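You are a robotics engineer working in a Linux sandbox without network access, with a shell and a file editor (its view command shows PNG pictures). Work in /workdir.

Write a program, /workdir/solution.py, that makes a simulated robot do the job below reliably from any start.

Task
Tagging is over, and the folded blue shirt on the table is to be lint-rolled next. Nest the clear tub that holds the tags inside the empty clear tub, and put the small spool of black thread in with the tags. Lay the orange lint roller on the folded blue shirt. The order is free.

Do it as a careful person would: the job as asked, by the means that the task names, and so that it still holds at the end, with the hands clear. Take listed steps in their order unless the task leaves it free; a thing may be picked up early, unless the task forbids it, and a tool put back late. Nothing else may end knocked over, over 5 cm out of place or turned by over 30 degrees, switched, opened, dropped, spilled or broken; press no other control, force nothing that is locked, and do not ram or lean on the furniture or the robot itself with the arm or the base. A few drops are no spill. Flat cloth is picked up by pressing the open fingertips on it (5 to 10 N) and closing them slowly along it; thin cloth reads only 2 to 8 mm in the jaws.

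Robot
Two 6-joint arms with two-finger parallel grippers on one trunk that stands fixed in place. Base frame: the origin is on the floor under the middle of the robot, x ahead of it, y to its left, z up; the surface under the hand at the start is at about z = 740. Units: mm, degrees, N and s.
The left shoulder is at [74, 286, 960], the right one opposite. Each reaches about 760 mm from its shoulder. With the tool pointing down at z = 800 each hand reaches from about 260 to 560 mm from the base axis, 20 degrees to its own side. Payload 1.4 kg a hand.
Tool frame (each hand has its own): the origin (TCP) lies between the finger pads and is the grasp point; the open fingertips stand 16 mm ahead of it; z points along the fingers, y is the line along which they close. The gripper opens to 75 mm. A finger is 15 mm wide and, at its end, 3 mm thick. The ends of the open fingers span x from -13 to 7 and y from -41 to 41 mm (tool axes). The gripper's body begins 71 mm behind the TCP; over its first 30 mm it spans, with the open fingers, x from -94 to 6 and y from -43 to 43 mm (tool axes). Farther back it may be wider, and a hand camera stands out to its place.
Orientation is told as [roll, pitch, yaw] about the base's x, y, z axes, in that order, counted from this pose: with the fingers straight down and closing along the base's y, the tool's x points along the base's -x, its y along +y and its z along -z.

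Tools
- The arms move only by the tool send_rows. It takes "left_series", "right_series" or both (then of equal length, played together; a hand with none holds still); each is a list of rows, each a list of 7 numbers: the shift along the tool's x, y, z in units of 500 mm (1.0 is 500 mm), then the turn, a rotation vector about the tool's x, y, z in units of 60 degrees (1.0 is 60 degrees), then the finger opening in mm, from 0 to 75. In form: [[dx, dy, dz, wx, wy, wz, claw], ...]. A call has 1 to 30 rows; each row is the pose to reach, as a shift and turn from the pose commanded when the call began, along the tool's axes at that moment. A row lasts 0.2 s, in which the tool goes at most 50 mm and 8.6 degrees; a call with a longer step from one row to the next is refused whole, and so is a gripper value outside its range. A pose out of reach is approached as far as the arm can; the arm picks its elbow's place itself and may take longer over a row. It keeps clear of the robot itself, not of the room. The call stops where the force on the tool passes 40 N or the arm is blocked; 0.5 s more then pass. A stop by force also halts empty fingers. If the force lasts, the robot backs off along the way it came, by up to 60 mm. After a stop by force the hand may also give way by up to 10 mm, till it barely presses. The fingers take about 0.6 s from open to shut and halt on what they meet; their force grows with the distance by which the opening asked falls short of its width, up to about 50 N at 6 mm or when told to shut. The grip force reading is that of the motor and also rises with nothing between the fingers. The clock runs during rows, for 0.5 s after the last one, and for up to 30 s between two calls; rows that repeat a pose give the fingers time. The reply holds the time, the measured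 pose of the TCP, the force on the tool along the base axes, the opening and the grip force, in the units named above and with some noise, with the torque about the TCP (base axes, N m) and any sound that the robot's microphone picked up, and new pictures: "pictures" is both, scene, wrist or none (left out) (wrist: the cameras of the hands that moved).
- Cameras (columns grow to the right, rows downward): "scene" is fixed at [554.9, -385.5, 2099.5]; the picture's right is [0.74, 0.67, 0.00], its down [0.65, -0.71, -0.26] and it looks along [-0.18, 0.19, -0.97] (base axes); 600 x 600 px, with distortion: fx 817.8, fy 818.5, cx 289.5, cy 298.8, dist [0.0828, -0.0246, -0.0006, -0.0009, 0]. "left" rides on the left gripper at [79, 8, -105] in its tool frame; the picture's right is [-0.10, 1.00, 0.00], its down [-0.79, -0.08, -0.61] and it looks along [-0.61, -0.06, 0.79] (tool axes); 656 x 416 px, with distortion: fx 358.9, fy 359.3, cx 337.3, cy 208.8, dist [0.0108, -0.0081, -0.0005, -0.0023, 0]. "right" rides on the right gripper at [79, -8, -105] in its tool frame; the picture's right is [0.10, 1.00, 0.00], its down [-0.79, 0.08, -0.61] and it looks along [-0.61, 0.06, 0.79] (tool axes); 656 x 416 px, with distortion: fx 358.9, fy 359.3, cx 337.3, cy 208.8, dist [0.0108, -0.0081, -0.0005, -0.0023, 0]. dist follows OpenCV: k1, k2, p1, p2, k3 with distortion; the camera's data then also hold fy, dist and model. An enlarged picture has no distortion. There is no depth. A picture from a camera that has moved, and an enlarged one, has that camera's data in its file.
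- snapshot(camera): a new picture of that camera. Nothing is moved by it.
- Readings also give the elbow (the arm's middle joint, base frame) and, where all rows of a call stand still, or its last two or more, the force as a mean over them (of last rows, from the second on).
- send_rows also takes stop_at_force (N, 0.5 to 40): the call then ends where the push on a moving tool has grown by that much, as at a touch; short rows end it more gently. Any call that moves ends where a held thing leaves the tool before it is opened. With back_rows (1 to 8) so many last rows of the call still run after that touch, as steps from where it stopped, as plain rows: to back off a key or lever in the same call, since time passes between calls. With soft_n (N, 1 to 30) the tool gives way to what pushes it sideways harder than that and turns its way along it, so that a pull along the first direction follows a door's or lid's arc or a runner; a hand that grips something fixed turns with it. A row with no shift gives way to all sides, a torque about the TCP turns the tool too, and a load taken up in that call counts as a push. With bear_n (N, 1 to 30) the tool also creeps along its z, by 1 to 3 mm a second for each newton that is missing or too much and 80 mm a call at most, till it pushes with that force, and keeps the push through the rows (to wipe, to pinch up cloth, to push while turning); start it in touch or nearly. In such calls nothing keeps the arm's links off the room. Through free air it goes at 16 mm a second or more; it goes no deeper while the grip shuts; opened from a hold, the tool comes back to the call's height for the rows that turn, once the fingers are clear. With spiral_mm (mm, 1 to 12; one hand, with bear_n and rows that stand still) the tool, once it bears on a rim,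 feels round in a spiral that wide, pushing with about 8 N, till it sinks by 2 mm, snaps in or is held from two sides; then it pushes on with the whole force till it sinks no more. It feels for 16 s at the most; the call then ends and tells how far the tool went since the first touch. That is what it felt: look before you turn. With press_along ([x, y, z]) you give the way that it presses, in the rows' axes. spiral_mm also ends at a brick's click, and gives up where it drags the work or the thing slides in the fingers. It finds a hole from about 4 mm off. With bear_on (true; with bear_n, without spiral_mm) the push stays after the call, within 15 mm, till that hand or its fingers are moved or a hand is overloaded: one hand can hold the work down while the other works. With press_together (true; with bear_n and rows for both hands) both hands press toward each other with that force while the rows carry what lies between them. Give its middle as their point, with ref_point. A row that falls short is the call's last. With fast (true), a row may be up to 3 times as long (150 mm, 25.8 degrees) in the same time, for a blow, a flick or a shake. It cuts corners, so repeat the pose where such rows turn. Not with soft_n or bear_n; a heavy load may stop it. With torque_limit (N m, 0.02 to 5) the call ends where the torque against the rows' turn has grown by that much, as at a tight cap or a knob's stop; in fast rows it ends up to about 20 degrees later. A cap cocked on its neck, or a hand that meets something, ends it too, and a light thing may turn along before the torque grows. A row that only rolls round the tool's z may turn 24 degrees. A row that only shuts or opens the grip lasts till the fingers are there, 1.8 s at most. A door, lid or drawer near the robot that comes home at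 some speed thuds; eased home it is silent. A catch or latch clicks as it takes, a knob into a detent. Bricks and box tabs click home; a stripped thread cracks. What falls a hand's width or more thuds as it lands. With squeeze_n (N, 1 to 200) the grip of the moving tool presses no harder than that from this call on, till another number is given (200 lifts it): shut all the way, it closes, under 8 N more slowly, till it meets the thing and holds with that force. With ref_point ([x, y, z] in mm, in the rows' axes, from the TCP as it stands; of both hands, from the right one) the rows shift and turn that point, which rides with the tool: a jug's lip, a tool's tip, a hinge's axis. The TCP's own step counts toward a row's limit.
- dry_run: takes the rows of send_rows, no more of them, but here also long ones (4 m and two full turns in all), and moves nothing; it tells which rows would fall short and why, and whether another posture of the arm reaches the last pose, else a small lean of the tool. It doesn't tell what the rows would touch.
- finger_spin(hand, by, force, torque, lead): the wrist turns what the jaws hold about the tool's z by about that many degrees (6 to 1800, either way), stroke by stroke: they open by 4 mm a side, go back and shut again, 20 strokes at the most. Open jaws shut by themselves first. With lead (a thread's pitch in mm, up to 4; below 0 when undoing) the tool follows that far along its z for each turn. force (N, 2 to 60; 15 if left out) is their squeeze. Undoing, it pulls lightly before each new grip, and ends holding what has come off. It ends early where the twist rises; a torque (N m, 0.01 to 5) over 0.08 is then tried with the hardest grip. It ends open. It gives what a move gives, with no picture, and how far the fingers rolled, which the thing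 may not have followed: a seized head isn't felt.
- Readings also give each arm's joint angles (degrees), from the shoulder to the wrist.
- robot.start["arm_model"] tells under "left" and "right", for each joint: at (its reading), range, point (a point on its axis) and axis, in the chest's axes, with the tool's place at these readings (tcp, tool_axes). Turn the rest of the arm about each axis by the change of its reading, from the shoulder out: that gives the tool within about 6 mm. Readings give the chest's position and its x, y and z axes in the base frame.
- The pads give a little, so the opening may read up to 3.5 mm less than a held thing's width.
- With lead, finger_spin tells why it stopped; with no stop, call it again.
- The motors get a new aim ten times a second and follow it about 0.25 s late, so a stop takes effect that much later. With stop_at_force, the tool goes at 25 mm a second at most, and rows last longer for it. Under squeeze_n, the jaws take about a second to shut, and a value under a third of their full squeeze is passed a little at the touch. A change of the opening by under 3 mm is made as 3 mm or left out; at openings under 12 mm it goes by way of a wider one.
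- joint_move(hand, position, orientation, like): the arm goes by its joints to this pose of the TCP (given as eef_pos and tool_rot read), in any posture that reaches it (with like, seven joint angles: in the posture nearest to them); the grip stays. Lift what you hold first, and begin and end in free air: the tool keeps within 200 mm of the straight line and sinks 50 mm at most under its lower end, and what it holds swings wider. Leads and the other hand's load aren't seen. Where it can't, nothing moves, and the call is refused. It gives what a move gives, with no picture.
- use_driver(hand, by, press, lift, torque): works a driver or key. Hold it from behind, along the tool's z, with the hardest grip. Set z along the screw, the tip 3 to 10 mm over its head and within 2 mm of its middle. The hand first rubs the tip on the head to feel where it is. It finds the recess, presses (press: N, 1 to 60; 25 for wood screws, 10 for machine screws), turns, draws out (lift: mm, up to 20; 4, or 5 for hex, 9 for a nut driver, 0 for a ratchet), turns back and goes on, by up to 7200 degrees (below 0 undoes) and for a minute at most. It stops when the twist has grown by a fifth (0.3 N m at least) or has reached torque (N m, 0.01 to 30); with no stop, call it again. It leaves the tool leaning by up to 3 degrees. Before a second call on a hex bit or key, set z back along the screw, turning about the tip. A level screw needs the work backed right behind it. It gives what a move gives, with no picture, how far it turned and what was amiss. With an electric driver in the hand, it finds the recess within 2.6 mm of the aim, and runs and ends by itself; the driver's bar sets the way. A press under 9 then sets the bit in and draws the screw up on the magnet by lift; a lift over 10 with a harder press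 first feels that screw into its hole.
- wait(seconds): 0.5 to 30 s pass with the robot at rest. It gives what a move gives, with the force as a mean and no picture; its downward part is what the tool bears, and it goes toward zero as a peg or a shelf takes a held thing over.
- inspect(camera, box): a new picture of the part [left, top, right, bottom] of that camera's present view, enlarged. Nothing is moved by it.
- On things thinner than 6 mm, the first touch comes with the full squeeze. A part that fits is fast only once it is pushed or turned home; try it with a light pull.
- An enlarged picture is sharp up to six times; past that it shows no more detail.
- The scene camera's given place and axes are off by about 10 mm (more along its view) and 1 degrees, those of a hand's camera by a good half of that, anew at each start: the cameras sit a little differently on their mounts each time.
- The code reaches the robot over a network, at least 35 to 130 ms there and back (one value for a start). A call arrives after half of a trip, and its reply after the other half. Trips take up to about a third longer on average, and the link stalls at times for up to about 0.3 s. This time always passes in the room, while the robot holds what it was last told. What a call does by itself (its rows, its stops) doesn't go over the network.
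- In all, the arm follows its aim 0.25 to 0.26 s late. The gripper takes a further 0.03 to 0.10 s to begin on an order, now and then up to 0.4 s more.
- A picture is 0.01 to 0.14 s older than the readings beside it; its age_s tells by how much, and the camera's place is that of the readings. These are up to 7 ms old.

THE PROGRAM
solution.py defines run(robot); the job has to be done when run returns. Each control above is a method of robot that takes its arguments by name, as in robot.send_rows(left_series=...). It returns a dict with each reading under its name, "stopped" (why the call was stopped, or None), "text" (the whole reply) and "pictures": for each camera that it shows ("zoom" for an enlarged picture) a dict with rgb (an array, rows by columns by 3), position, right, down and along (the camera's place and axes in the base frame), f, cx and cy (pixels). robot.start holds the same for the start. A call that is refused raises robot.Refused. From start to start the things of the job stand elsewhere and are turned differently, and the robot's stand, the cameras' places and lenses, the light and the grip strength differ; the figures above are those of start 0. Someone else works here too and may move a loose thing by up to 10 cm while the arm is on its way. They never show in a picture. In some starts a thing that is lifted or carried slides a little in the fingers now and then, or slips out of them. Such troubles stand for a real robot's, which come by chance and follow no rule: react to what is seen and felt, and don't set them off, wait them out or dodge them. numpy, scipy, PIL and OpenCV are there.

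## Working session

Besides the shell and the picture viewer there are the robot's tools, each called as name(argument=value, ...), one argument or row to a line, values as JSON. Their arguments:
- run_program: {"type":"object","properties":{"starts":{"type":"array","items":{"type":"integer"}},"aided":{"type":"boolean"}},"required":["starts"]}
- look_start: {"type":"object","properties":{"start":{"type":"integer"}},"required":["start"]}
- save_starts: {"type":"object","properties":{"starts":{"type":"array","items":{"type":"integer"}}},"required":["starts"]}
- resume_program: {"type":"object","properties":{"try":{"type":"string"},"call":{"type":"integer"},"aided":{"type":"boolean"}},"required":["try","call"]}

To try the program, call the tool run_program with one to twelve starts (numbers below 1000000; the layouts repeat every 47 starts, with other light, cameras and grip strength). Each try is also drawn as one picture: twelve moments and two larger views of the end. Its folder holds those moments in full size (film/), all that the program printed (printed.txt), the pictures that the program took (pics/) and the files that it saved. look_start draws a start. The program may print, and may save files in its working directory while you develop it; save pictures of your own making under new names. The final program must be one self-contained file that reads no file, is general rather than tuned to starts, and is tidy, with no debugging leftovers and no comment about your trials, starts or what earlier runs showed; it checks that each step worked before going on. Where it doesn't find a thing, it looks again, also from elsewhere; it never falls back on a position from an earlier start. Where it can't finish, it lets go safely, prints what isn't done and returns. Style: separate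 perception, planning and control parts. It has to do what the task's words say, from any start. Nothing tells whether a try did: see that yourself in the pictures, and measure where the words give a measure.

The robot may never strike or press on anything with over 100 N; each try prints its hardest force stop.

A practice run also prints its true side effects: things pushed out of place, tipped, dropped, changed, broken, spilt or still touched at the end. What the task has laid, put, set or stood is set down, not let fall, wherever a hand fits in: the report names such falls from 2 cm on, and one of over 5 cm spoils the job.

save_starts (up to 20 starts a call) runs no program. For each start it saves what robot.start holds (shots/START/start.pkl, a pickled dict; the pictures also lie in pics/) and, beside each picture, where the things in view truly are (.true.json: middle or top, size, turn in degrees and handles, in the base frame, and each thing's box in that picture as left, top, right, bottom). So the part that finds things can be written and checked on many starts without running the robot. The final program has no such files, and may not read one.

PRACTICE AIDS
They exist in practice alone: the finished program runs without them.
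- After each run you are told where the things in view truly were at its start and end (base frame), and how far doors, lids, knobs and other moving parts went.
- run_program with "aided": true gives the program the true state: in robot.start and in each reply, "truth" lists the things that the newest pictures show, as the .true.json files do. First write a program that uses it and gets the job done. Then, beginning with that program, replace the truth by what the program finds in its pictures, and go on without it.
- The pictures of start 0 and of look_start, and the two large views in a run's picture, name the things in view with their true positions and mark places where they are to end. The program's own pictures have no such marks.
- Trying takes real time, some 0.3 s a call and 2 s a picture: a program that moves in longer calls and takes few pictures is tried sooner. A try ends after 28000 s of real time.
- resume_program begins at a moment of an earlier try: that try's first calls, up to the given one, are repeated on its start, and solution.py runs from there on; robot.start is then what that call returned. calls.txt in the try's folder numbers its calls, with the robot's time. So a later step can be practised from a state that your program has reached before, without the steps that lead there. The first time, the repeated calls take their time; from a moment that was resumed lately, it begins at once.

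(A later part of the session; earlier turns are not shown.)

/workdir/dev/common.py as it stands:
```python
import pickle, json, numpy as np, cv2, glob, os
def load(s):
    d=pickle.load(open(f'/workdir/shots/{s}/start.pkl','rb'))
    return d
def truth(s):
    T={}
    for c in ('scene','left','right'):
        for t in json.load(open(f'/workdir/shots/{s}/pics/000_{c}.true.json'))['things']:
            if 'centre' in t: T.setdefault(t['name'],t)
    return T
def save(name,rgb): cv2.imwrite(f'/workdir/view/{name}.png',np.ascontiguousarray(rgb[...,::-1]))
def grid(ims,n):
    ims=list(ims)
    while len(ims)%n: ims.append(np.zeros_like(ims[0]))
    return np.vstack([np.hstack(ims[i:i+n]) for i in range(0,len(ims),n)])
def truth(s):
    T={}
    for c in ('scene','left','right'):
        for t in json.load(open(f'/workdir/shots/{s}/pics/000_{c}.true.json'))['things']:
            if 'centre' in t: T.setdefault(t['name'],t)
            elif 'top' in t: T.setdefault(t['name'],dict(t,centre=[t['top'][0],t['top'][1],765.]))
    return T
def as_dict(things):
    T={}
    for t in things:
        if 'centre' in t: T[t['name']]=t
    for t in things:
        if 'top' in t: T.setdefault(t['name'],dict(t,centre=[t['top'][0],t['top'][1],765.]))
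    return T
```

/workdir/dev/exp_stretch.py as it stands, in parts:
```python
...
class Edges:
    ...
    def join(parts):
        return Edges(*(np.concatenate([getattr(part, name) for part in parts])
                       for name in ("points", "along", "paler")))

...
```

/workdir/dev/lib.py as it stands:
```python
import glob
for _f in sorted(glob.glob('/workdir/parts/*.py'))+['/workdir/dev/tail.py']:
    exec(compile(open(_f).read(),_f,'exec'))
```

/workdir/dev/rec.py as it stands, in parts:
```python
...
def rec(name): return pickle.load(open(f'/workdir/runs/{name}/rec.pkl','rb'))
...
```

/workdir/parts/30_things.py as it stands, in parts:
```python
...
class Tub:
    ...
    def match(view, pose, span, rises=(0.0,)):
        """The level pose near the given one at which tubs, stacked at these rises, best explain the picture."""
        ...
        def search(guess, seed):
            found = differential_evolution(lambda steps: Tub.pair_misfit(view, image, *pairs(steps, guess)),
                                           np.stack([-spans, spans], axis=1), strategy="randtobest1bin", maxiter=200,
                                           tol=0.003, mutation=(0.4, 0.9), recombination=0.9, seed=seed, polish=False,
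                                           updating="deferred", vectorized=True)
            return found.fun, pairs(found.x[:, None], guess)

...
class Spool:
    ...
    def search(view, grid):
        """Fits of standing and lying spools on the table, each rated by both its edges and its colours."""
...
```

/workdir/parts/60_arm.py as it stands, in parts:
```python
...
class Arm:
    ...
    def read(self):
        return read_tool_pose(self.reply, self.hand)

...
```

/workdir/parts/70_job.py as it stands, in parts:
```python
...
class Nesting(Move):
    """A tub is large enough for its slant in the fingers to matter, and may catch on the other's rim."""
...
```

```bash
cd /workdir; grep -E "plan|TROUBLE|SLIP|layout|^@[0-9]+ spool|tubs|pair" runs/023_start39/log.txt | cut -c1-250
```

```text
@11 tubs (((empty tub) [339.5 215.5] 0.96 0.77) ((tag tub) [402.5 -72.5] 0.95 1.00) ((empty tub tag tub) [403.0 -72.0] 0.77 0.98))
@11 spool (([301.3 -204.4 761.2] True 1.03) ([378.7 -37.4 762.0] False 0.44) ([298.5 -474.3 754.0] False 0.43))
@11 layout {empty tub: [338.6 193.5 740.0], tag tub: [398.3 -95.2 740.0], spool: [295.6 -226.0 761.2], roller: [598.6 -122.0 740.0], shirt: [412.5 -459.7]} (False False False)
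@11 plan spool right Move False 0.00 28.0 tilt 0.00 [298.3 -204.4 767.2] [402.5 -72.5 769.2] (843.0 844.0 844.0)
@29 SLIP spool 0.66 [366.3 -120.8 841.3]
@35 TROUBLE test slip
@44 tubs (((tag tub) [402.5 -73.0] 0.96 1.00) ((empty tub tag tub) [402.5 -72.5] 0.77 1.00) ((empty tub) [339.5 215.5] 0.96 0.77))
@44 spool (([342.0 -84.3 762.0] False 0.85) ([341.9 -84.4 762.0] False 0.81) ([378.3 -56.8 762.0] False 0.45))
@44 layout {empty tub: [338.6 193.5 740.0], tag tub: [398.3 -95.7 740.0], spool: [337.7 -106.4 762.0], roller: [598.6 -122.0 740.0], shirt: [412.5 -459.7]} (True False False)
@44 plan tag tub left Nesting False 0.00 5.5 tilt 13.0 [407.5 -13.1 789.1] [339.5 215.5 760.5] (820.0 832.0 866.0 866.0 866.0)
@48 plan tag tub left Nesting False 0.00 5.5 tilt 13.0 [407.5 -13.1 789.1] [339.5 215.5 760.5] (820.0 832.0 866.0 866.0 866.0)
@65 SLIP tag tub 0.47 [372.4 74.1 817.3]
@71 TROUBLE test slip
@80 tubs (((tag tub) [370.5 74.5] 0.95 0.75) ((empty tub tag tub) [370.5 74.5] 0.76 0.75) ((empty tub) [339.5 215.5] 0.96 0.58))
@80 spool (([304.2 94.6 769.2] True 0.60) ([301.8 94.6 762.0] True 0.55) ([333.2 108.7 769.2] True 0.45))
@89 tubs (((tag tub) [370.5 74.5] 0.95 0.75) ((empty tub tag tub) [370.5 74.5] 0.76 0.75) ((empty tub) [339.5 215.5] 0.96 0.58))
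@89 spool (([304.2 94.6 769.2] True 0.60) ([301.7 94.6 762.0] True 0.55) ([304.5 84.2 762.0] False 0.45))
@93 spool (([465.1 -471.9 754.0] False 0.31) ([353.3 -456.0 754.0] False 0.26) ([316.8 65.5 762.0] False 0.25))
@94 TROUBLE the right arm finds no way to its next pose
@98 spool (([579.0 -99.4 761.2] True 0.28) ([310.4 90.0 762.0] False 0.25) ([331.4 50.9 762.0] False 0.24))
@102 spool (([307.5 88.8 762.0] False 0.61) ([307.5 89.8 762.0] False 0.50) ([317.0 122.6 762.0] False 0.28))
@106 spool (([475.6 -398.0 754.0] False 0.30) ([457.2 -468.8 754.0] False 0.28) ([451.0 -438.5 761.2] True 0.26))
@111 spool (([302.2 100.7 769.2] True 0.38) ([335.3 65.8 762.0] False 0.36) ([336.7 65.7 762.0] False 0.30))
@115 spool (([445.7 86.2 762.0] False 0.35) ([445.0 86.4 762.0] False 0.27) ([420.1 126.2 754.0] False 0.21))
@119 spool (([364.7 86.7 769.2] True 0.37) ([581.7 32.4 761.2] True 0.28) ([573.0 -101.6 761.2] True 0.23))
@123 spool (([375.4 282.0 754.0] False 0.12) ([212.7 527.5 761.2] True 0.11) ([382.7 607.5 754.0] False 0.09))
@127 spool (([447.6 674.4 754.0] False 0.18) ([448.4 612.6 754.0] False 0.12) ([519.7 815.6 754.0] False 0.12))
@128 layout {empty tub: [338.6 193.5 740.0], tag tub: [368.0 52.1 740.0], roller: [598.6 -122.0 740.0], shirt: [412.4 -459.7]} (False False False)
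@128 plan tag tub right Nesting False 0.16 5.5 tilt 15.2 [365.8 14.7 789.6] [339.5 215.5 760.5] (865.0 867.0 867.0)
@132 plan tag tub right Nesting False 0.16 5.5 tilt 15.2 [365.8 14.7 789.6] [340.8 215.6 760.5] (865.0 867.0 867.0)
@175 tubs (((tag tub) [343.5 215.0] 0.89 0.77) ((empty tub tag tub) [344.0 214.5] 0.96 0.77))
@175 pair [346.2 215.0 758.5] 2.07 0.95 0.77 [343.9 214.6] 0.95 0.77
@175 spool (([280.0 188.9 785.2] True 0.77) ([277.3 189.5 778.0] True 0.71) ([402.2 177.5 778.0] False 0.50))
@175 layout {empty tub: [343.1 192.4 740.0], tag tub: [343.1 192.4 756.0], spool: [278.8 167.5 785.2], roller: [598.6 -122.0 740.0], shirt: [412.4 -459.7]} (True True False)
@175 plan roller right Laying False 2.33 26.0 tilt 33.0 [591.6 -7.7 776.4] [332.6 -488.8 744.0] (828.0 829.0 829.0 829.0 829.0 829.0 829.0 829.0)
@193 SLIP roller 0.37 [500.5 -237.6 793.7]
@199 TROUBLE test slip
@208 tubs (((tag tub) [343.5 215.0] 0.89 0.77) ((empty tub tag tub) [344.0 214.5] 0.96 0.77))
@208 pair [347.0 215.1 761.3] 2.55 0.95 0.77 [343.8 214.9] 0.95 0.77
@208 spool (([280.0 188.9 785.2] True 0.76) ([277.2 189.5 778.0] True 0.72) ([402.2 177.6 778.0] False 0.49))
@208 layout {empty tub: [343.1 192.4 740.0], tag tub: [343.1 192.4 756.0], spool: [278.8 167.5 785.2], roller: [496.1 -265.8 740.0], shirt: [412.4 -459.7]} (True True False)
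@208 plan roller right Laying False 0.46 26.0 tilt 11.0 [540.8 -160.6 768.5] [332.6 -488.8 744.0] (821.0 821.0 821.0 821.0 821.0)
@243 tubs (((tag tub) [343.5 215.0] 0.89 0.77) ((empty tub tag tub) [344.0 214.5] 0.96 0.77))
@243 pair [346.6 214.6 759.7] 2.01 0.96 0.77 [343.9 214.8] 0.95 0.77
@243 spool (([280.0 188.9 785.2] True 0.79) ([277.2 189.5 778.0] True 0.72) ([402.2 177.6 778.0] False 0.47))
@243 layout {empty tub: [343.1 192.4 740.0], tag tub: [343.1 192.4 756.0], spool: [278.9 167.5 785.2], roller: [324.6 -506.9 740.0], shirt: [412.5 -459.7]} (True True True)
```

run_program(
  starts=[50,57,61,56,51,54,85,73],
)

```text
start 50: the program ran to its end; ended at 233 s after 164 calls; force stops 0; side effects: none; picture: runs/024_start50/film.png
truly, at the start (base frame, mm): tag tub middle [360.0, 197.0, 765.0], turned -143.0 degrees; lower plastic tub top [171.0, 471.0, 742.0], turned -168.0 degrees; thread spool middle [467.0, 74.0, 761.0], turned -31.0 degrees; tag tub top [360.0, 197.0, 742.0], turned -143.0 degrees; lint roller middle [487.0, 467.0, 763.0], turned -140.0 degrees; folded blue shirt middle [660.0, 51.0, 742.0], its own corners [[705.0, 158.0, 741.0], [748.0, 127.0, 741.0], [656.0, 171.0, 742.0], [775.0, 85.0, 743.0]], 30% lying open; lower plastic tub middle [171.0, 471.0, 765.0], turned -168.0 degrees; length of tag string middle [320.0, 242.0, 744.0]; tag string middle [357.0, 250.0, 746.0]; strung black hang tag middle [347.0, 215.0, 747.0], turned -58.0 degrees; bare black tag card middle [344.0, 200.0, 743.0], turned -143.0 degrees; bare black tag card middle [348.0, 195.0, 745.0], turned -143.0 degrees; strung brown hang tag middle [367.0, 188.0, 747.0], turned 122.0 degrees; bare black tag card middle [361.0, 177.0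, 746.0], turned -144.0 degrees; bare black tag card middle [363.0, 175.0, 745.0], turned -141.0 degrees; tag string middle [357.0, 148.0, 748.0]
truly, at the end (base frame, mm): tag tub middle [204.0, 499.0, 781.0], turned -144.0 degrees; thread spool middle [208.0, 504.0, 785.0], turned -27.0 degrees; tag tub top [204.0, 499.0, 758.0], turned -144.0 degrees; lint roller middle [659.0, 69.0, 765.0], turned 165.0 degrees; folded blue shirt middle [660.0, 51.0, 742.0], its own corners [[705.0, 157.0, 741.0], [747.0, 127.0, 741.0], [656.0, 170.0, 742.0], [775.0, 84.0, 743.0]], 30% lying open; tag string middle [201.0, 552.0, 762.0]; length of tag string middle [161.0, 544.0, 760.0]; strung black hang tag middle [191.0, 518.0, 763.0], turned -59.0 degrees; bare black tag card middle [188.0, 502.0, 759.0], turned -144.0 degrees; strung brown hang tag middle [211.0, 490.0, 763.0], turned 121.0 degrees; lower plastic tub middle [205.0, 500.0, 765.0], turned -144.0 degrees; bare black tag card middle [205.0, 479.0, 762.0], turned -145.0 degrees; bare black tag card middle [206.0, 477.0, 761.0], turned -142.0 degrees; tag string middle [202.0, 453.0, 764.0]; hank of tag string middle [245.0, 462.0, 769.0]
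truly, parts that move: sticky roll turns from 0 (shut) to 360 (open) degrees: -5.7 at the start, -39 to -5.7 on the way, -38.8 at the end
The job is done.
real 588 s, cpu 102 s

start 57: the program ran to its end; ended at 241 s after 166 calls; force stops 0; side effects: none; picture: runs/024_start57/film.png
truly, at the start (base frame, mm): tag tub middle [359.0, 45.0, 765.0], turned -142.0 degrees; lower plastic tub top [556.0, 245.0, 742.0], turned 153.0 degrees; thread spool middle [374.0, -255.0, 761.0], turned 140.0 degrees; tag tub top [359.0, 45.0, 742.0], turned -142.0 degrees; lint roller middle [690.0, 8.0, 763.0], turned 115.0 degrees; folded blue shirt middle [453.0, -381.0, 742.0], its own corners [[560.0, -337.0, 741.0], [568.0, -389.0, 741.0], [534.0, -293.0, 742.0], [558.0, -438.0, 743.0]], 30% lying open; tag string middle [354.0, 98.0, 746.0]; length of tag string middle [318.0, 89.0, 744.0]; strung black hang tag middle [345.0, 63.0, 747.0], turned -57.0 degrees; bare black tag card middle [347.0, 43.0, 745.0], turned -142.0 degrees; bare black tag card middle [343.0, 48.0, 743.0], turned -142.0 degrees; strung brown hang tag middle [366.0, 36.0, 747.0], turned 123.0 degrees; bare black tag card middle [361.0, 25.0, 746.0], turned -143.0 degrees; bare black tag card middle [362.0, 23.0, 745.0], turned -140.0 degrees; hank of tag string middle [400.0, 8.0, 753.0]; tag string middle [357.0, -4.0, 748.0]
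truly, at the end (base frame, mm): tag tub middle [556.0, 245.0, 781.0], turned -28.0 degrees; lower plastic tub top [558.0, 244.0, 742.0], turned 152.0 degrees; thread spool middle [557.0, 241.0, 785.0], turned -96.0 degrees; tag tub top [556.0, 245.0, 758.0], turned -28.0 degrees; lint roller middle [465.0, -372.0, 765.0], turned 87.0 degrees; folded blue shirt middle [453.0, -381.0, 742.0], its own corners [[560.0, -337.0, 741.0], [568.0, -389.0, 741.0], [534.0, -293.0, 742.0], [558.0, -438.0, 743.0]], 30% lying open; sticky roll middle [380.0, -367.0, 767.0], turned to -0.6 degrees (shut 0.0, open 360.0); shirt button middle [400.0, -389.0, 744.0], turned -81.0 degrees
truly, parts that move: sticky roll turns from 0 (shut) to 360 (open) degrees: -5.9 at the start, -5.9 to 25.6 on the way, -0.6 at the end
The job is done.
real 582 s, cpu 105 s

start 61: the program ran to its end; ended at 189 s after 134 calls; force stops 0; side effects: none; picture: runs/024_start61/film.png
truly, at the start (base frame, mm): tag tub middle [452.0, -128.0, 765.0], turned -90.0 degrees; lower plastic tub top [552.0, 172.0, 742.0], turned -164.0 degrees; thread spool middle [519.0, -264.0, 761.0], turned 108.0 degrees; tag tub top [452.0, -128.0, 742.0], turned -90.0 degrees; lint roller middle [715.0, -98.0, 763.0], turned -165.0 degrees; folded blue shirt middle [503.0, -531.0, 742.0], its own corners [[610.0, -487.0, 741.0], [618.0, -539.0, 741.0], [584.0, -443.0, 742.0], [608.0, -588.0, 743.0]], 30% lying open; tag string middle [407.0, -99.0, 746.0]; length of tag string middle [392.0, -133.0, 744.0]; strung black hang tag middle [429.0, -128.0, 747.0], turned -5.0 degrees; bare black tag card middle [440.0, -140.0, 743.0], turned -90.0 degrees; bare black tag card middle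 [446.0, -140.0, 745.0], turned -90.0 degrees; bare black tag card middle [469.0, -140.0, 746.0], turned -91.0 degrees; strung brown hang tag middle [463.0, -128.0, 747.0], turned 175.0 degrees; tag string middle [489.0, -160.0, 748.0]; hank of tag string middle [507.0, -119.0, 753.0]; lower plastic tub middle [552.0, 172.0, 765.0], turned -164.0 degrees
truly, at the end (base frame, mm): tag tub middle [556.0, 167.0, 781.0], turned 16.0 degrees; thread spool middle [559.0, 166.0, 785.0], turned -146.0 degrees; tag tub top [556.0, 167.0, 758.0], turned 16.0 degrees; lint roller middle [510.0, -529.0, 766.0], turned 118.0 degrees; folded blue shirt middle [503.0, -531.0, 742.0], its own corners [[610.0, -487.0, 741.0], [618.0, -539.0, 741.0], [584.0, -443.0, 742.0], [608.0, -588.0, 743.0]], 30% lying open; sticky roll middle [435.0, -570.0, 766.0], turned to -6.5 degrees (shut 0.0, open 360.0); shirt button middle [451.0, -540.0, 744.0], turned -80.0 degrees
truly, parts that move: sticky roll turns from 0 (shut) to 360 (open) degrees: -5.9 at the start, -7.5 to -3.4 on the way, -6.5 at the end
The job is done.
real 627 s, cpu 76 s

start 56: the program ran to its end; ended at 179 s after 130 calls; force stops 0; side effects: none; picture: runs/024_start56/film.png
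truly, at the start (base frame, mm): tag tub middle [398.0, -80.0, 765.0], turned 96.0 degrees; lower plastic tub top [540.0, 156.0, 742.0], turned -148.0 degrees; thread spool middle [339.0, -184.0, 761.0], turned -113.0 degrees; tag tub top [398.0, -80.0, 742.0], turned 96.0 degrees; lint roller middle [517.0, -240.0, 763.0], turned -90.0 degrees; folded blue shirt middle [453.0, -481.0, 742.0], its own corners [[560.0, -437.0, 741.0], [568.0, -489.0, 741.0], [534.0, -393.0, 742.0], [558.0, -538.0, 743.0]], 30% lying open; tag string middle [357.0, -52.0, 748.0]; hank of tag string middle [344.0, -95.0, 753.0]; bare black tag card middle [380.0, -70.0, 746.0], turned 95.0 degrees; bare black tag card middle [378.0, -71.0, 745.0], turned 98.0 degrees; strung brown hang tag middle [387.0, -81.0, 747.0], turned 1.0 degrees; bare black tag card middle [409.0, -67.0, 743.0], turned 96.0 degrees; strung black hang tag middle [420.0, -78.0, 747.0], turned -179.0 degrees; length of tag string middle [457.0, -68.0, 744.0]; tag string middle [445.0, -104.0, 746.0]; shirt button middle [400.0, -489.0, 744.0], turned -81.0 degrees
truly, at the end (base frame, mm): tag tub middle [545.0, 157.0, 781.0], turned 33.0 degrees; lower plastic tub top [545.0, 155.0, 742.0], turned -147.0 degrees; thread spool middle [529.0, 218.0, 773.0], turned -59.0 degrees; tag tub top [545.0, 157.0, 758.0], turned 33.0 degrees; lint roller middle [474.0, -485.0, 765.0], turned -99.0 degrees; folded blue shirt middle [453.0, -481.0, 742.0], its own corners [[560.0, -437.0, 741.0], [568.0, -490.0, 741.0], [535.0, -394.0, 742.0], [558.0, -539.0, 743.0]], 30% lying open; shirt button middle [401.0, -490.0, 744.0], turned -81.0 degrees; shirt button middle [497.0, -474.0, 746.0], turned -81.0 degrees
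truly, parts that move: sticky roll turns from 0 (shut) to 360 (open) degrees: -5.9 at the start, -85.1 to -5.9 on the way, -85.1 at the end
The job is done.
real 561 s, cpu 80 s

start 51: the program ran to its end; ended at 186 s after 143 calls; force stops 0; side effects: none; picture: runs/024_start51/film.png
truly, at the start (base frame, mm): tag tub middle [301.0, -57.0, 765.0], turned 89.0 degrees; lower plastic tub top [397.0, 180.0, 742.0], turned -43.0 degrees; thread spool middle [288.0, -136.0, 761.0], turned -38.0 degrees; tag tub top [301.0, -57.0, 742.0], turned 89.0 degrees; lint roller middle [619.0, -17.0, 763.0], turned 152.0 degrees; folded blue shirt middle [403.0, -431.0, 742.0], its own corners [[510.0, -387.0, 741.0], [518.0, -439.0, 741.0], [484.0, -343.0, 742.0], [508.0, -488.0, 743.0]], 30% lying open; tag string middle [265.0, -25.0, 748.0]; bare black tag card middle [285.0, -45.0, 746.0], turned 88.0 degrees; bare black tag card middle [283.0, -45.0, 745.0], turned 91.0 degrees; hank of tag string middle [246.0, -65.0, 753.0]; strung brown hang tag middle [290.0, -57.0, 747.0], turned -6.0 degrees; bare black tag card middle [314.0, -46.0, 743.0], turned 89.0 degrees; strung black hang tag middle [324.0, -58.0, 747.0], turned 174.0 degrees; length of tag string middle [362.0, -53.0, 744.0]; tag string middle [345.0, -86.0, 746.0]; lower plastic tub middle [397.0, 180.0, 765.0], turned -43.0 degrees
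truly, at the end (base frame, mm): tag tub middle [395.0, 180.0, 781.0], turned 136.0 degrees; lower plastic tub top [397.0, 179.0, 742.0], turned -43.0 degrees; thread spool middle [392.0, 181.0, 785.0], turned 40.0 degrees; tag tub top [395.0, 180.0, 758.0], turned 136.0 degrees; lint roller middle [411.0, -425.0, 765.0], turned 104.0 degrees; folded blue shirt middle [403.0, -431.0, 742.0], its own corners [[510.0, -387.0, 741.0], [518.0, -439.0, 741.0], [485.0, -343.0, 742.0], [508.0, -488.0, 743.0]], 30% lying open; sticky roll middle [328.0, -446.0, 767.0], turned to 7.7 degrees (shut 0.0, open 360.0)
truly, parts that move: sticky roll turns from 0 (shut) to 360 (open) degrees: -5.9 at the start, -5.9 to 8.4 on the way, 7.7 at the end
The job is done.
real 521 s, cpu 79 s

start 54: the program ran to its end; ended at 175 s after 133 calls; force stops 0; side effects: none; picture: runs/024_start54/film.png
truly, at the start (base frame, mm): tag tub middle [426.0, -126.0, 765.0], turned 72.0 degrees; lower plastic tub top [412.0, 87.0, 742.0], turned -151.0 degrees; thread spool middle [311.0, -366.0, 761.0], turned 32.0 degrees; tag tub top [426.0, -126.0, 742.0], turned 72.0 degrees; lint roller middle [716.0, -126.0, 763.0], turned 149.0 degrees; folded blue shirt middle [453.0, -531.0, 742.0], its own corners [[560.0, -486.0, 741.0], [568.0, -539.0, 741.0], [534.0, -443.0, 742.0], [558.0, -588.0, 743.0]], 30% lying open; hank of tag string middle [371.0, -117.0, 753.0]; tag string middle [400.0, -85.0, 748.0]; lower plastic tub middle [412.0, 87.0, 765.0], turned -151.0 degrees; bare black tag card middle [411.0, -109.0, 745.0], turned 74.0 degrees; bare black tag card middle [413.0, -110.0, 746.0], turned 71.0 degrees; strung brown hang tag middle [415.0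, -123.0, 747.0], turned -23.0 degrees; bare black tag card middle [441.0, -119.0, 743.0], turned 72.0 degrees; strung black hang tag middle [448.0, -133.0, 747.0], turned 157.0 degrees; tag string middle [460.0, -166.0, 746.0]; length of tag string middle [485.0, -139.0, 744.0]
truly, at the end (base frame, mm): tag tub middle [410.0, 87.0, 781.0], turned 28.0 degrees; lower plastic tub top [410.0, 87.0, 742.0], turned -152.0 degrees; thread spool middle [413.0, 89.0, 785.0], turned -12.0 degrees; tag tub top [410.0, 87.0, 758.0], turned 28.0 degrees; lint roller middle [460.0, -528.0, 765.0], turned 110.0 degrees; folded blue shirt middle [454.0, -533.0, 742.0], its own corners [[560.0, -487.0, 741.0], [569.0, -539.0, 741.0], [534.0, -444.0, 742.0], [559.0, -588.0, 743.0]], 29% lying open; sticky roll middle [379.0, -556.0, 767.0], turned to 7.3 degrees (shut 0.0, open 360.0); shirt button middle [403.0, -545.0, 744.0], turned -79.0 degrees
truly, parts that move: sticky roll turns from 0 (shut) to 360 (open) degrees: -5.9 at the start, -5.9 to 7.3 on the way, 7.3 at the end
The job is done.
real 467 s, cpu 80 s

start 85: the program ran to its end; ended at 212 s after 150 calls; force stops 0; side effects: spare tub was pushed out of place; picture: runs/024_start85/film.png
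truly, at the start (base frame, mm): tag tub middle [466.0, -179.0, 765.0], turned -86.0 degrees; lower plastic tub top [538.0, 119.0, 742.0], turned -148.0 degrees; thread spool middle [321.0, -188.0, 761.0], turned -37.0 degrees; tag tub top [466.0, -179.0, 742.0], turned -86.0 degrees; lint roller middle [704.0, -174.0, 763.0], turned 97.0 degrees; folded blue shirt middle [453.0, -531.0, 742.0], its own corners [[560.0, -487.0, 741.0], [568.0, -539.0, 741.0], [534.0, -443.0, 742.0], [558.0, -588.0, 743.0]], 30% lying open; length of tag string middle [406.0, -189.0, 744.0]; tag string middle [419.0, -154.0, 746.0]; strung black hang tag middle [443.0, -181.0, 747.0], turned -1.0 degrees; bare black tag card middle [455.0, -191.0, 743.0], turned -86.0 degrees; bare black tag card middle [461.0, -191.0, 745.0], turned -86.0 degrees; strung brown hang tag middle [477.0, -178.0, 747.0], turned 179.0 degrees; bare black tag card middle [484.0, -189.0, 746.0], turned -87.0 degrees; tag string middle [505.0, -208.0, 748.0]; hank of tag string middle [520.0, -166.0, 753.0]; lower plastic tub middle [538.0, 119.0, 765.0], turned -148.0 degrees
truly, at the end (base frame, mm): tag tub middle [464.0, -177.0, 781.0], turned -86.0 degrees; lower plastic tub top [464.0, -179.0, 742.0], turned -86.0 degrees; thread spool middle [471.0, -143.0, 782.0], turned -26.0 degrees; tag tub top [464.0, -177.0, 758.0], turned -86.0 degrees; lint roller middle [454.0, -533.0, 766.0], turned 91.0 degrees; folded blue shirt middle [455.0, -530.0, 742.0], its own corners [[562.0, -487.0, 741.0], [569.0, -537.0, 741.0], [536.0, -443.0, 742.0], [559.0, -587.0, 743.0]], 29% lying open; sticky roll middle [369.0, -534.0, 767.0], turned to -14.0 degrees (shut 0.0, open 360.0); shirt button middle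 [397.0, -537.0, 745.0], turned -81.0 degrees; shirt button middle [494.0, -522.0, 746.0], turned -81.0 degrees
truly, parts that move: sticky roll turns from 0 (shut) to 360 (open) degrees: -5.9 at the start, -14 to 0.2 on the way, -14 at the end
Trouble: the empty tub isn't seen where it was.
The job is done.
real 762 s, cpu 84 s

start 73: the program ran to its end; ended at 190 s after 139 calls; force stops 0; side effects: none; picture: runs/024_start73/film.png
truly, at the start (base frame, mm): tag tub middle [450.0, -90.0, 765.0], turned -90.0 degrees; lower plastic tub top [411.0, 234.0, 742.0], turned -2.0 degrees; thread spool middle [317.0, -115.0, 761.0], turned 52.0 degrees; tag tub top [450.0, -90.0, 742.0], turned -90.0 degrees; lint roller middle [710.0, -52.0, 763.0], turned 148.0 degrees; folded blue shirt middle [453.0, -481.0, 742.0], its own corners [[560.0, -437.0, 741.0], [568.0, -489.0, 741.0], [534.0, -393.0, 742.0], [558.0, -538.0, 743.0]], 30% lying open; length of tag string middle [390.0, -95.0, 744.0]; strung black hang tag middle [427.0, -90.0, 747.0], turned -5.0 degrees; bare black tag card middle [438.0, -102.0, 743.0], turned -90.0 degrees; bare black tag card middle [444.0, -102.0, 745.0], turned -90.0 degrees; tag string middle [405.0, -61.0, 746.0]; bare black tag card middle [467.0, -102.0, 746.0], turned -91.0 degrees; strung brown hang tag middle [461.0, -90.0, 747.0], turned 175.0 degrees; bare black tag card middle [469.0, -101.0, 745.0], turned -88.0 degrees; tag string middle [487.0, -122.0, 748.0]; hank of tag string middle [505.0, -81.0, 753.0]
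truly, at the end (base frame, mm): tag tub middle [414.0, 229.0, 781.0], turned -3.0 degrees; lower plastic tub top [415.0, 230.0, 742.0], turned -3.0 degrees; thread spool middle [400.0, 224.0, 785.0], turned 139.0 degrees; tag tub top [414.0, 229.0, 758.0], turned -3.0 degrees; lint roller middle [449.0, -494.0, 766.0], turned 114.0 degrees; folded blue shirt middle [454.0, -484.0, 743.0], its own corners [[561.0, -440.0, 741.0], [570.0, -491.0, 741.0], [536.0, -396.0, 742.0], [559.0, -541.0, 743.0]], 29% lying open; sticky roll middle [371.0, -529.0, 767.0], turned to -20.3 degrees (shut 0.0, open 360.0); shirt button middle [398.0, -495.0, 744.0], turned -83.0 degrees; hank of tag string middle [407.0, 283.0, 769.0]
truly, parts that move: sticky roll turns from 0 (shut) to 360 (open) degrees: -5.9 at the start, -20.3 to 12 on the way, -20.3 at the end
The job is done.
real 684 s, cpu 86 s
```

```bash
cd /workdir; grep -vE "  move|^@[0-9]+ (spool|roller|handle|sight|platform|height) " runs/024_start85/log.txt | sed -n '/plan tag/,$p' | cut -c1-220 | head -90
```

```text
@49 plan tag tub left Nesting False 4.3 5.5 tilt 41.7 [436.8 -145.0 788.3] [518.5 95.0 760.5] (822.0 862.0 865.0 865.0 865.0)
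@53 look left 0.93 [0.9 4.0 1.4] 1.12 left 0.51 2
@53 confirm empty tub [-1.1 0.1 0.0] 0.50 0.92 0.60
@53 plan tag tub left Nesting False 4.3 5.5 tilt 41.7 [436.8 -145.0 788.3] [517.5 94.7 760.5] (822.0 862.0 865.0 865.0 865.0)
@57 look left 0.87 [-2.4 2.2 -4.7] 1.18 left 0.64 3
@57 confirm tag tub [-0.7 -2.5 0.0] 0.00 0.86 0.56
@61 look left 0.69 [2.0 1.2 -1.2] 0.21 left 1.56 4
@61 confirm tag tub [-0.5 0.5 0.0] 0.50 0.84 0.48
@65 gap 5.1 (-2.00 2.60 0.50)
@66 gap 5.1 (3.7 -4.9 -4.1)
@68 look left None [0.0 0.0 0.0] 0.00 left 0.00 4
@68 held [0.8 -1.2 1.1] [-7.5 -4.1 -0.6] 0.42 0.47
@69 gap 5.1 (-7.2 0.00 -1.10)
@69 lookout [-150.0 0.0 12.0]
@73 look left None [0.0 0.0 0.0] 0.00 left 0.00 4
@73 held [-0.8 -0.6 0.4] [-7.6 -1.2 -0.2] 0.47 0.49
@73 confirm empty tub [-1.1 -1.7 0.0] 0.50 0.84 0.69
@74 gap 5.1 (-7.2 0.60 -0.70)
@76 look left None [0.0 0.0 0.0] 0.00 left 0.00 4
@76 held [-2.5 -0.4 0.3] [-3.3 10.3 -1.2] 0.48 0.48
@80 down [2.9 -4.0 4.8] 5.4 (6.0 0.70 5.5)
@81 down [4.6 -2.8 5.1] 5.4 (11.2 1.40 10.8)
@83 look left None [0.0 0.0 0.0] 0.00 left 0.00 4
@83 held [-2.4 -1.1 -0.2] [-2.4 0.8 -1.2] 0.74 0.51
@83 seated [2.2 5.1 2.9] 7.6
@84 gap 5.1 (-9.5 2.20 -1.90)
@86 look left None [0.0 0.0 0.0] 0.00 left 0.00 4
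@86 held [2.3 -1.6 -0.7] [0.6 -0.9 -0.7] 0.50 0.50
@87 gap 5.1 (7.9 -1.00 -0.70)
@87 lookout [-150.0 30.0 12.0]
@91 look left None [0.0 0.0 0.0] 0.00 left 0.00 4
@91 held [-0.4 -1.3 0.5] [1.0 3.1 -1.4] 0.65 0.51
@91 confirm empty tub [-12.7 -5.0 0.0] 2.50 0.18 0.67
@91 tubs (((empty tub) [454.2 -49.1] 0.78 0.23) ((empty tub) [415.2 16.9] 0.83 0.29) ((empty tub) [386.7 65.9] 0.84 0.29))
@92 look scene
@92 confirm empty tub [6.6 7.6 0.0] 4.5 0.05 0.71
@92 tubs ()
@93 gap 5.1 (-2.50 4.3 0.10)
@94 look scene
@94 confirm empty tub [3.9 -6.0 0.0] 2.00 0.05 1.00
@94 tubs ()
@95 gap 5.1 (-3.1 3.9 1.60)
@99 down [8.7 -10.0 18.6] 5.1 (0.50 -1.40 4.3)
@100 down [7.3 -9.1 15.1] 5.1 (-0.90 0.10 6.8)
@104 TROUBLE the empty tub isn't seen where it was
@113 tubs (((tag tub) [446.5 -203.5] 0.82 1.00) ((empty tub tag tub) [446.0 -202.0] 0.92 1.00) ((empty tub tag tub) [211.0 -749.0] 0.71 0.31))
@113 pair [443.5 -202.4 760.9] 4.3 0.93 1.00 [445.6 -203.9] 0.94 1.00
@113 layout {empty tub: [465.1 -173.3 740.0], tag tub: [465.1 -173.3 756.0], spool: [472.3 -135.5 785.2], roller: [619.4 -179.0 740.0], shirt: [439.3 -559.9]} (True True False)
@113 plan roller right Laying False 6.8 5.0 tilt 40.0 [649.7 -255.8 779.2] [354.3 -559.9 744.0] (867.0 871.0 871.0 871.0 831.0 831.0 831.0)
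@117 look right 0.69 [0.9 -0.7 1.7] 0.42 left 0.16 4
@117 confirm roller [0.3 -2.3 0.0] 0.03 0.99 0.50
@121 look right 0.63 [-0.8 -0.7 0.7] 0.11 left 0.73 5
@121 confirm roller [0.1 -0.5 0.0] 0.36 0.85 1.00
@125 gap 6.5 (-7.1 -0.70 1.40)
@126 gap 6.5 (-0.60 0.00 -3.5)
@128 look right 0.55 [0.0 0.0 0.0] 0.00 left 0.00 5
@129 gap 6.1 (-2.70 4.0 -0.40)
@130 lay 45.0 [1.0 -2.5 -0.3] (-1.90 3.4 0.00)
@131 lay 30.0 [-2.1 -0.6 -2.7] (-0.10 0.80 -0.10)
@132 lay 20.0 [-0.5 0.2 -2.3] (-0.90 0.40 1.10)
@133 lay 10.0 [2.9 0.7 3.3] (-2.00 1.40 2.70)
@134 lay 2.00 [5.4 -1.8 5.9] (-2.60 2.40 3.4)
@136 down [3.2 -1.0 2.5] 7.1 (-1.30 1.40 4.8)
@137 down [3.3 -0.9 2.2] 7.1 (-1.80 0.60 6.3)
@150 tubs (((tag tub) [446.5 -203.5] 0.82 1.00) ((empty tub tag tub) [446.0 -202.0] 0.92 1.00) ((empty tub tag tub) [211.0 -748.5] 0.72 0.31))
@150 pair [443.8 -202.6 759.9] 4.3 0.93 1.00 [445.5 -204.1] 0.94 1.00
@150 layout {empty tub: [465.1 -173.3 740.0], tag tub: [465.1 -173.3 756.0], spool: [472.3 -135.5 785.2], roller: [369.7 -536.9 740.0], shirt: [440.3 -559.5]} (True True True)
```

View /workdir/runs/024_start85/film.png

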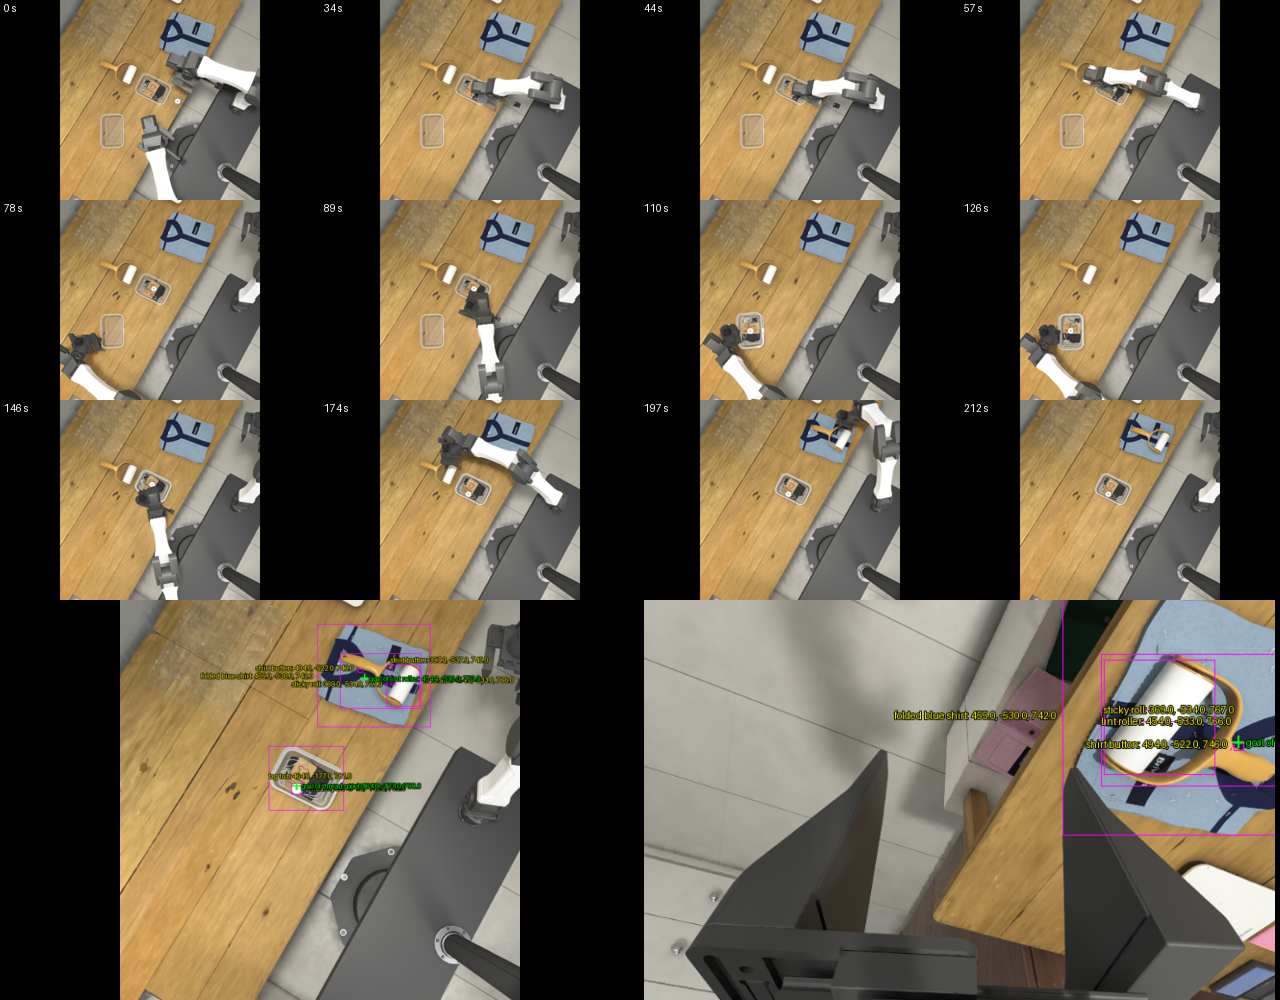

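```bash
cd /workdir/dev; cat rec.py; cat > t84.py <<'E'
from rec import *
st,calls,LOG=rec('024_start85')
ims=[]
for e in LOG:
    if e['kind']=='look' and 60<e['n']<92:
        im=cv2.imdecode(e['rgb'],1); im=im.copy(); cv2.putText(im,str(e['n']),(10,25),0,.8,(255,255,255),2); ims.append(im)
save('a',grid(ims[1:],2))
E
python3 t84.py
```

```text
import sys,time; sys.path.insert(0,'/workdir/dev')
from common import *
from lib import *
np.set_printoptions(precision=1,suppress=True,linewidth=200)
def draw(im,v,P,c,r=12):
    for p in v.project(P):
        if np.all(np.abs(p)<5000): cv2.circle(im,(int(p[0]*16),int(p[1]*16)),r,c,-1,cv2.LINE_AA,4)
def view_of(e):
    v=View(dict(rgb=cv2.imdecode(e['rgb'],1),f=e['focal'][0],fy=e['focal'][1],cx=e['centre'][0],cy=e['centre'][1],dist=e['dist'],right=e['pose'][:3,0],down=e['pose'][:3,1],along=e['pose'][:3,2],position=e['pose'][:3,3]))
    v.blocked=cv2.imdecode(e['blocked'],0); v.n=e['n']; v.layout=e['layout']; return v.balanced(e['cast'])
def rec(name): return pickle.load(open(f'/workdir/runs/{name}/rec.pkl','rb'))
def crop(v,P,half,size=440,im=None):
    c=v.project(P); s=size/(2*half*float(v.pixels_per_mm(P)))
    return cv2.warpAffine(v.rgb if im is None else im,np.array([[s,0,size/2-s*c[0]],[0,s,size/2-s*c[1]]]),(size,size),flags=cv2.INTER_CUBIC)
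```

View /workdir/view/a.png

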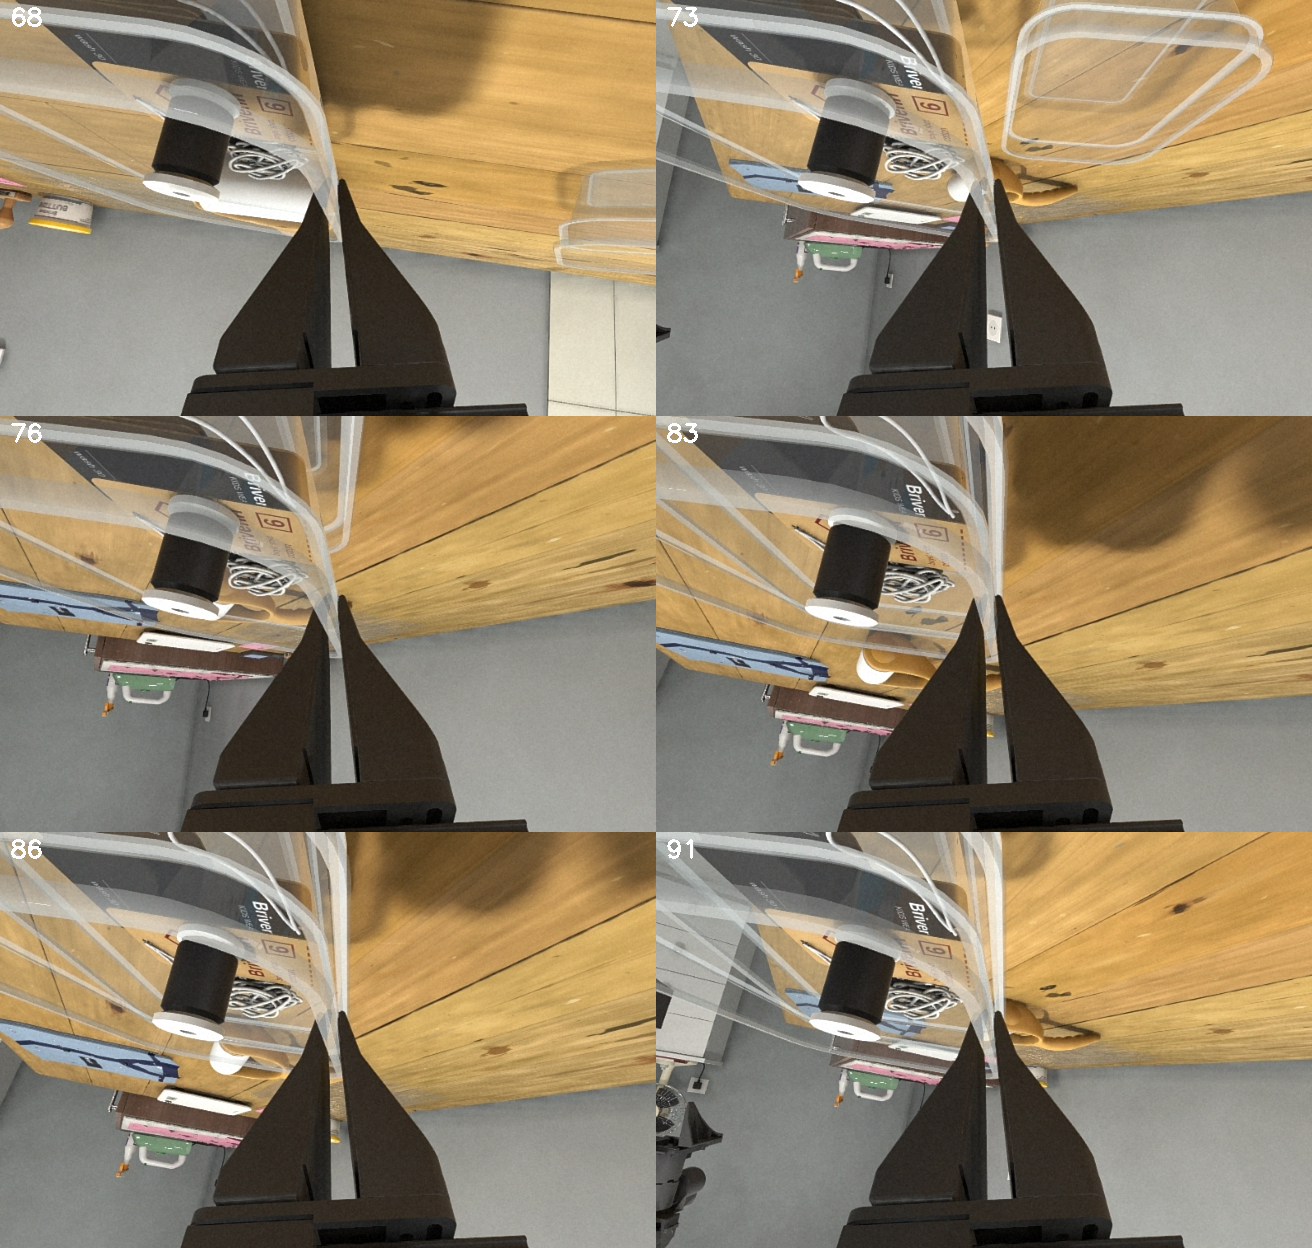

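```bash
cd /workdir
python3 - <<'E'
import glob,re
for f in sorted(glob.glob('runs/0[12]*/log.txt')):
    if int(f[5:8])<14: continue
    tilt=None; out=[]
    for l in open(f):
        m=re.search(r'plan tag tub (\w+) Nesting.* tilt ([\d.]+)',l)
        if m: tilt=m.group(2)
        m=re.search(r'held \[(.*)\] \[(.*)\] ([\d.]+) ([\d.]+)',l)
        if m:
            a=[float(x) for x in m.group(2).split()]; out.append('%.0f,%.0f/%s'%(a[0],a[1],m.group(3)[1:]))
        m=re.search(r'seated \[(.*)\] ([\d.]+)',l)
        if m: out.append('S(%s;%s)'%(m.group(1).split()[2],m.group(2)))
    if out: print(f[5:-8].replace('_start',':'),tilt,' '.join(out[:12]))
E
```

```text
014:11 27.1 -1,-0/.76 -0,-0/.77 -0,-0/.80 -1,-4/.89 S(5.2;3.9) -1,-5/.90 -0,-5/.88 -0,-4/.87 -4,-6/.90 S(6.9;4.6) -3,-6/.90 -3,-6/.85
014:18 20.5 -0,-1/.95 -0,-1/.91 0,-0/.94 0,-0/.90 S(-2.4;0.71)
014:19 13.0 1,-0/.95 2,-0/.98 2,-0/.00 2,-0/.96 S(0.9;0.16)
014:20 15.2 1,-1/.95 1,-1/.93 1,-1/.92 1,-1/.00 S(-2.6;0.44)
014:21 15.2 0,1/.00 -0,0/.99 -0,0/.98 -0,0/.98 S(0.2;0.15)
014:6 17.5 0,-0/.95 -2,-1/.91 -3,-1/.00 1,-2/.95 S(7.2;5.3) 1,-2/.94 1,-2/.99 0,-1/.95 1,3/.91 S(10.4;6.7) 1,3/.85 1,2/.98
015:11 27.1 0,-0/.76 -0,-1/.96 -0,-1/.94 -1,-2/.97 S(-3.3;1.43)
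015:17 18.6 1,-0/.90
015:20 15.2 -0,-1/.95 0,-1/.92 0,-1/.95 0,-1/.97 S(-2.6;0.32)
015:22 20.5 -0,-1/.98 -0,-1/.99 -0,-1/.92 -0,-1/.94 S(-1.0;0.13)
015:23 27.1 0,-1/.93 0,-1/.91 0,-1/.91 0,-1/.90 S(-0.1;0.39)
015:24 20.5 0,0/.96 0,0/.98 0,0/.00 0,0/.94 S(-1.2;0.74)
020:17 34.3 -0,-0/.93 0,0/.81 0,-0/.78 0,-0/.74 S(1.1;0.36)
020:24 20.5 -0,1/.95 0,0/.98 0,0/.99 0,0/.97 S(-1.2;0.33)
020:25 13.0 -1,1/.89 -1,1/.90 -0,1/.88 0,1/.89 S(-1.8;1.02)
020:27 13.0 1,0/.90 1,0/.94 -0,1/.93 -2,-3/.77 S(1.1;4.3)
020:28 15.2 0,-1/.93 0,-1/.93 0,-1/.94 0,-1/.97 S(-1.8;0.42)
020:6 15.2 -1,-1/.79 -1,0/.81 -1,0/.83 -0,-1/.77 S(-1.1;2.65)
021:29 20.5 -1,0/.86 -0,1/.92 -1,0/.94 -1,0/.94 -1,0/.97 S(0.2;1.03)
021:30 15.2 0,-1/.88
021:32 27.1 0,-1/.91
021:33 13.0 2,-1/.98
023:30 30.2 -0,-1/.88 1,1/.89 1,2/.92 1,2/.95 1,2/.92 S(-0.2;0.10)
023:32 27.1 0,0/.89 0,-1/.93 4,2/.61 4,2/.68 17,6/.66 S(-7.1;11.8) 9,5/.62 10,5/.64 14,7/.74 26,11/.40 S(-7.6;10.9) 13,9/.68
023:37 13.9 -2,0/.93 -1,-1/.90 -1,-1/.93 -2,-1/.95 -1,-9/.84 S(3.4;8.4) -1,-9/.88 -1,-9/.90 -1,-9/.89 -1,-9/.94 S(-1.4;0.80)
023:39 15.2 1,-0/.98 0,2/.86 -0,2/.92 -0,2/.91 -1,2/.87 S(2.1;0.42)
024:50 13.0 1,-1/.87 1,-1/.89 1,-1/.89 1,-1/.93 S(-0.8;0.19)
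024:51 13.0 -0,0/.92 2,3/.87 1,3/.89 1,3/.87 S(-1.1;0.43)
024:54 15.2 2,1/.96 1,1/.92 1,1/.93 1,2/.89 S(-0.8;0.19)
024:56 41.7 0,-1/.76 1,-0/.72 1,-0/.66 1,-1/.69 S(1.1;0.65)
024:57 15.2 -0,1/.81 1,1/.89 1,1/.89 1,1/.91 S(-0.6;0.46)
024:61 41.7 1,8/.57 -0,-3/.62 -0,-3/.50 1,-3/.61 S(-0.0;0.41)
024:73 15.2 0,-0/.93 1,-1/.88 1,-1/.95 1,-1/.94 S(1.9;1.32)
024:85 41.7 -8,-4/.42 -8,-1/.47 -3,10/.48 -2,1/.74 S(2.9;7.6) 1,-1/.50 1,3/.65
```

```bash
cd /workdir/dev; cat > heldset.py <<'E'
# recorded held-tub views with the tool's pose and the planned grasp
from rec import *
import glob,re
def cases(name):
    st,calls,LOG=rec(name); lines=open(f'/workdir/runs/{name}/log.txt').read().split('\n'); out=[]; plan=None
    byn={e['n']:e for e in LOG if e['kind']=='look'}
    for l in lines:
        m=re.match(r'@(\d+) plan tag tub (\w+) Nesting.* tilt ([\d.]+)',l)
        if m: hand=m.group(2); tilt=float(m.group(3))
        m=re.match(r'@(\d+) held \[(.*)\] \[(.*)\] ([\d.]+) ([\d.]+)',l)
        if m: out.append(dict(name=name,n=int(m.group(1)),hand=hand,tilt=tilt,e=byn[int(m.group(1))],t=np.array(m.group(2).split(),float),r=np.array(m.group(3).split(),float),share=float(m.group(4))))
    return st,calls,LOG,out
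E
cat > t85.py <<'E'
from heldset import *
st,calls,LOG,cs=cases('024_start85'); print([k for k in cs[0]['e']]); 
print([(i,c[0],c[2].get('left_tool_rot')) for i,c in enumerate(calls)][60:70])
E
python3 t85.py
```

```text
['n', 'kind', 'rgb', 'pose', 'seen', 'read_pose', 'focal', 'centre', 'dist', 'blocked', 'cast', 'layout']
[(60, 'snapshot', None), (61, 'send_rows', [-20.8, -39.6, 18.2]), (62, 'send_rows', [-20.5, -39.6, 18.2]), (63, 'send_rows', [-21.1, -39.3, 18.9]), (64, 'send_rows', [-22.0, -39.7, 19.1]), (65, 'send_rows', [-19.3, -39.1, 17.5]), (66, 'wait', [-19.3, -39.1, 17.5]), (67, 'snapshot', None), (68, 'send_rows', [-9.5, -43.0, -45.0]), (69, 'dry_run', None)]
```

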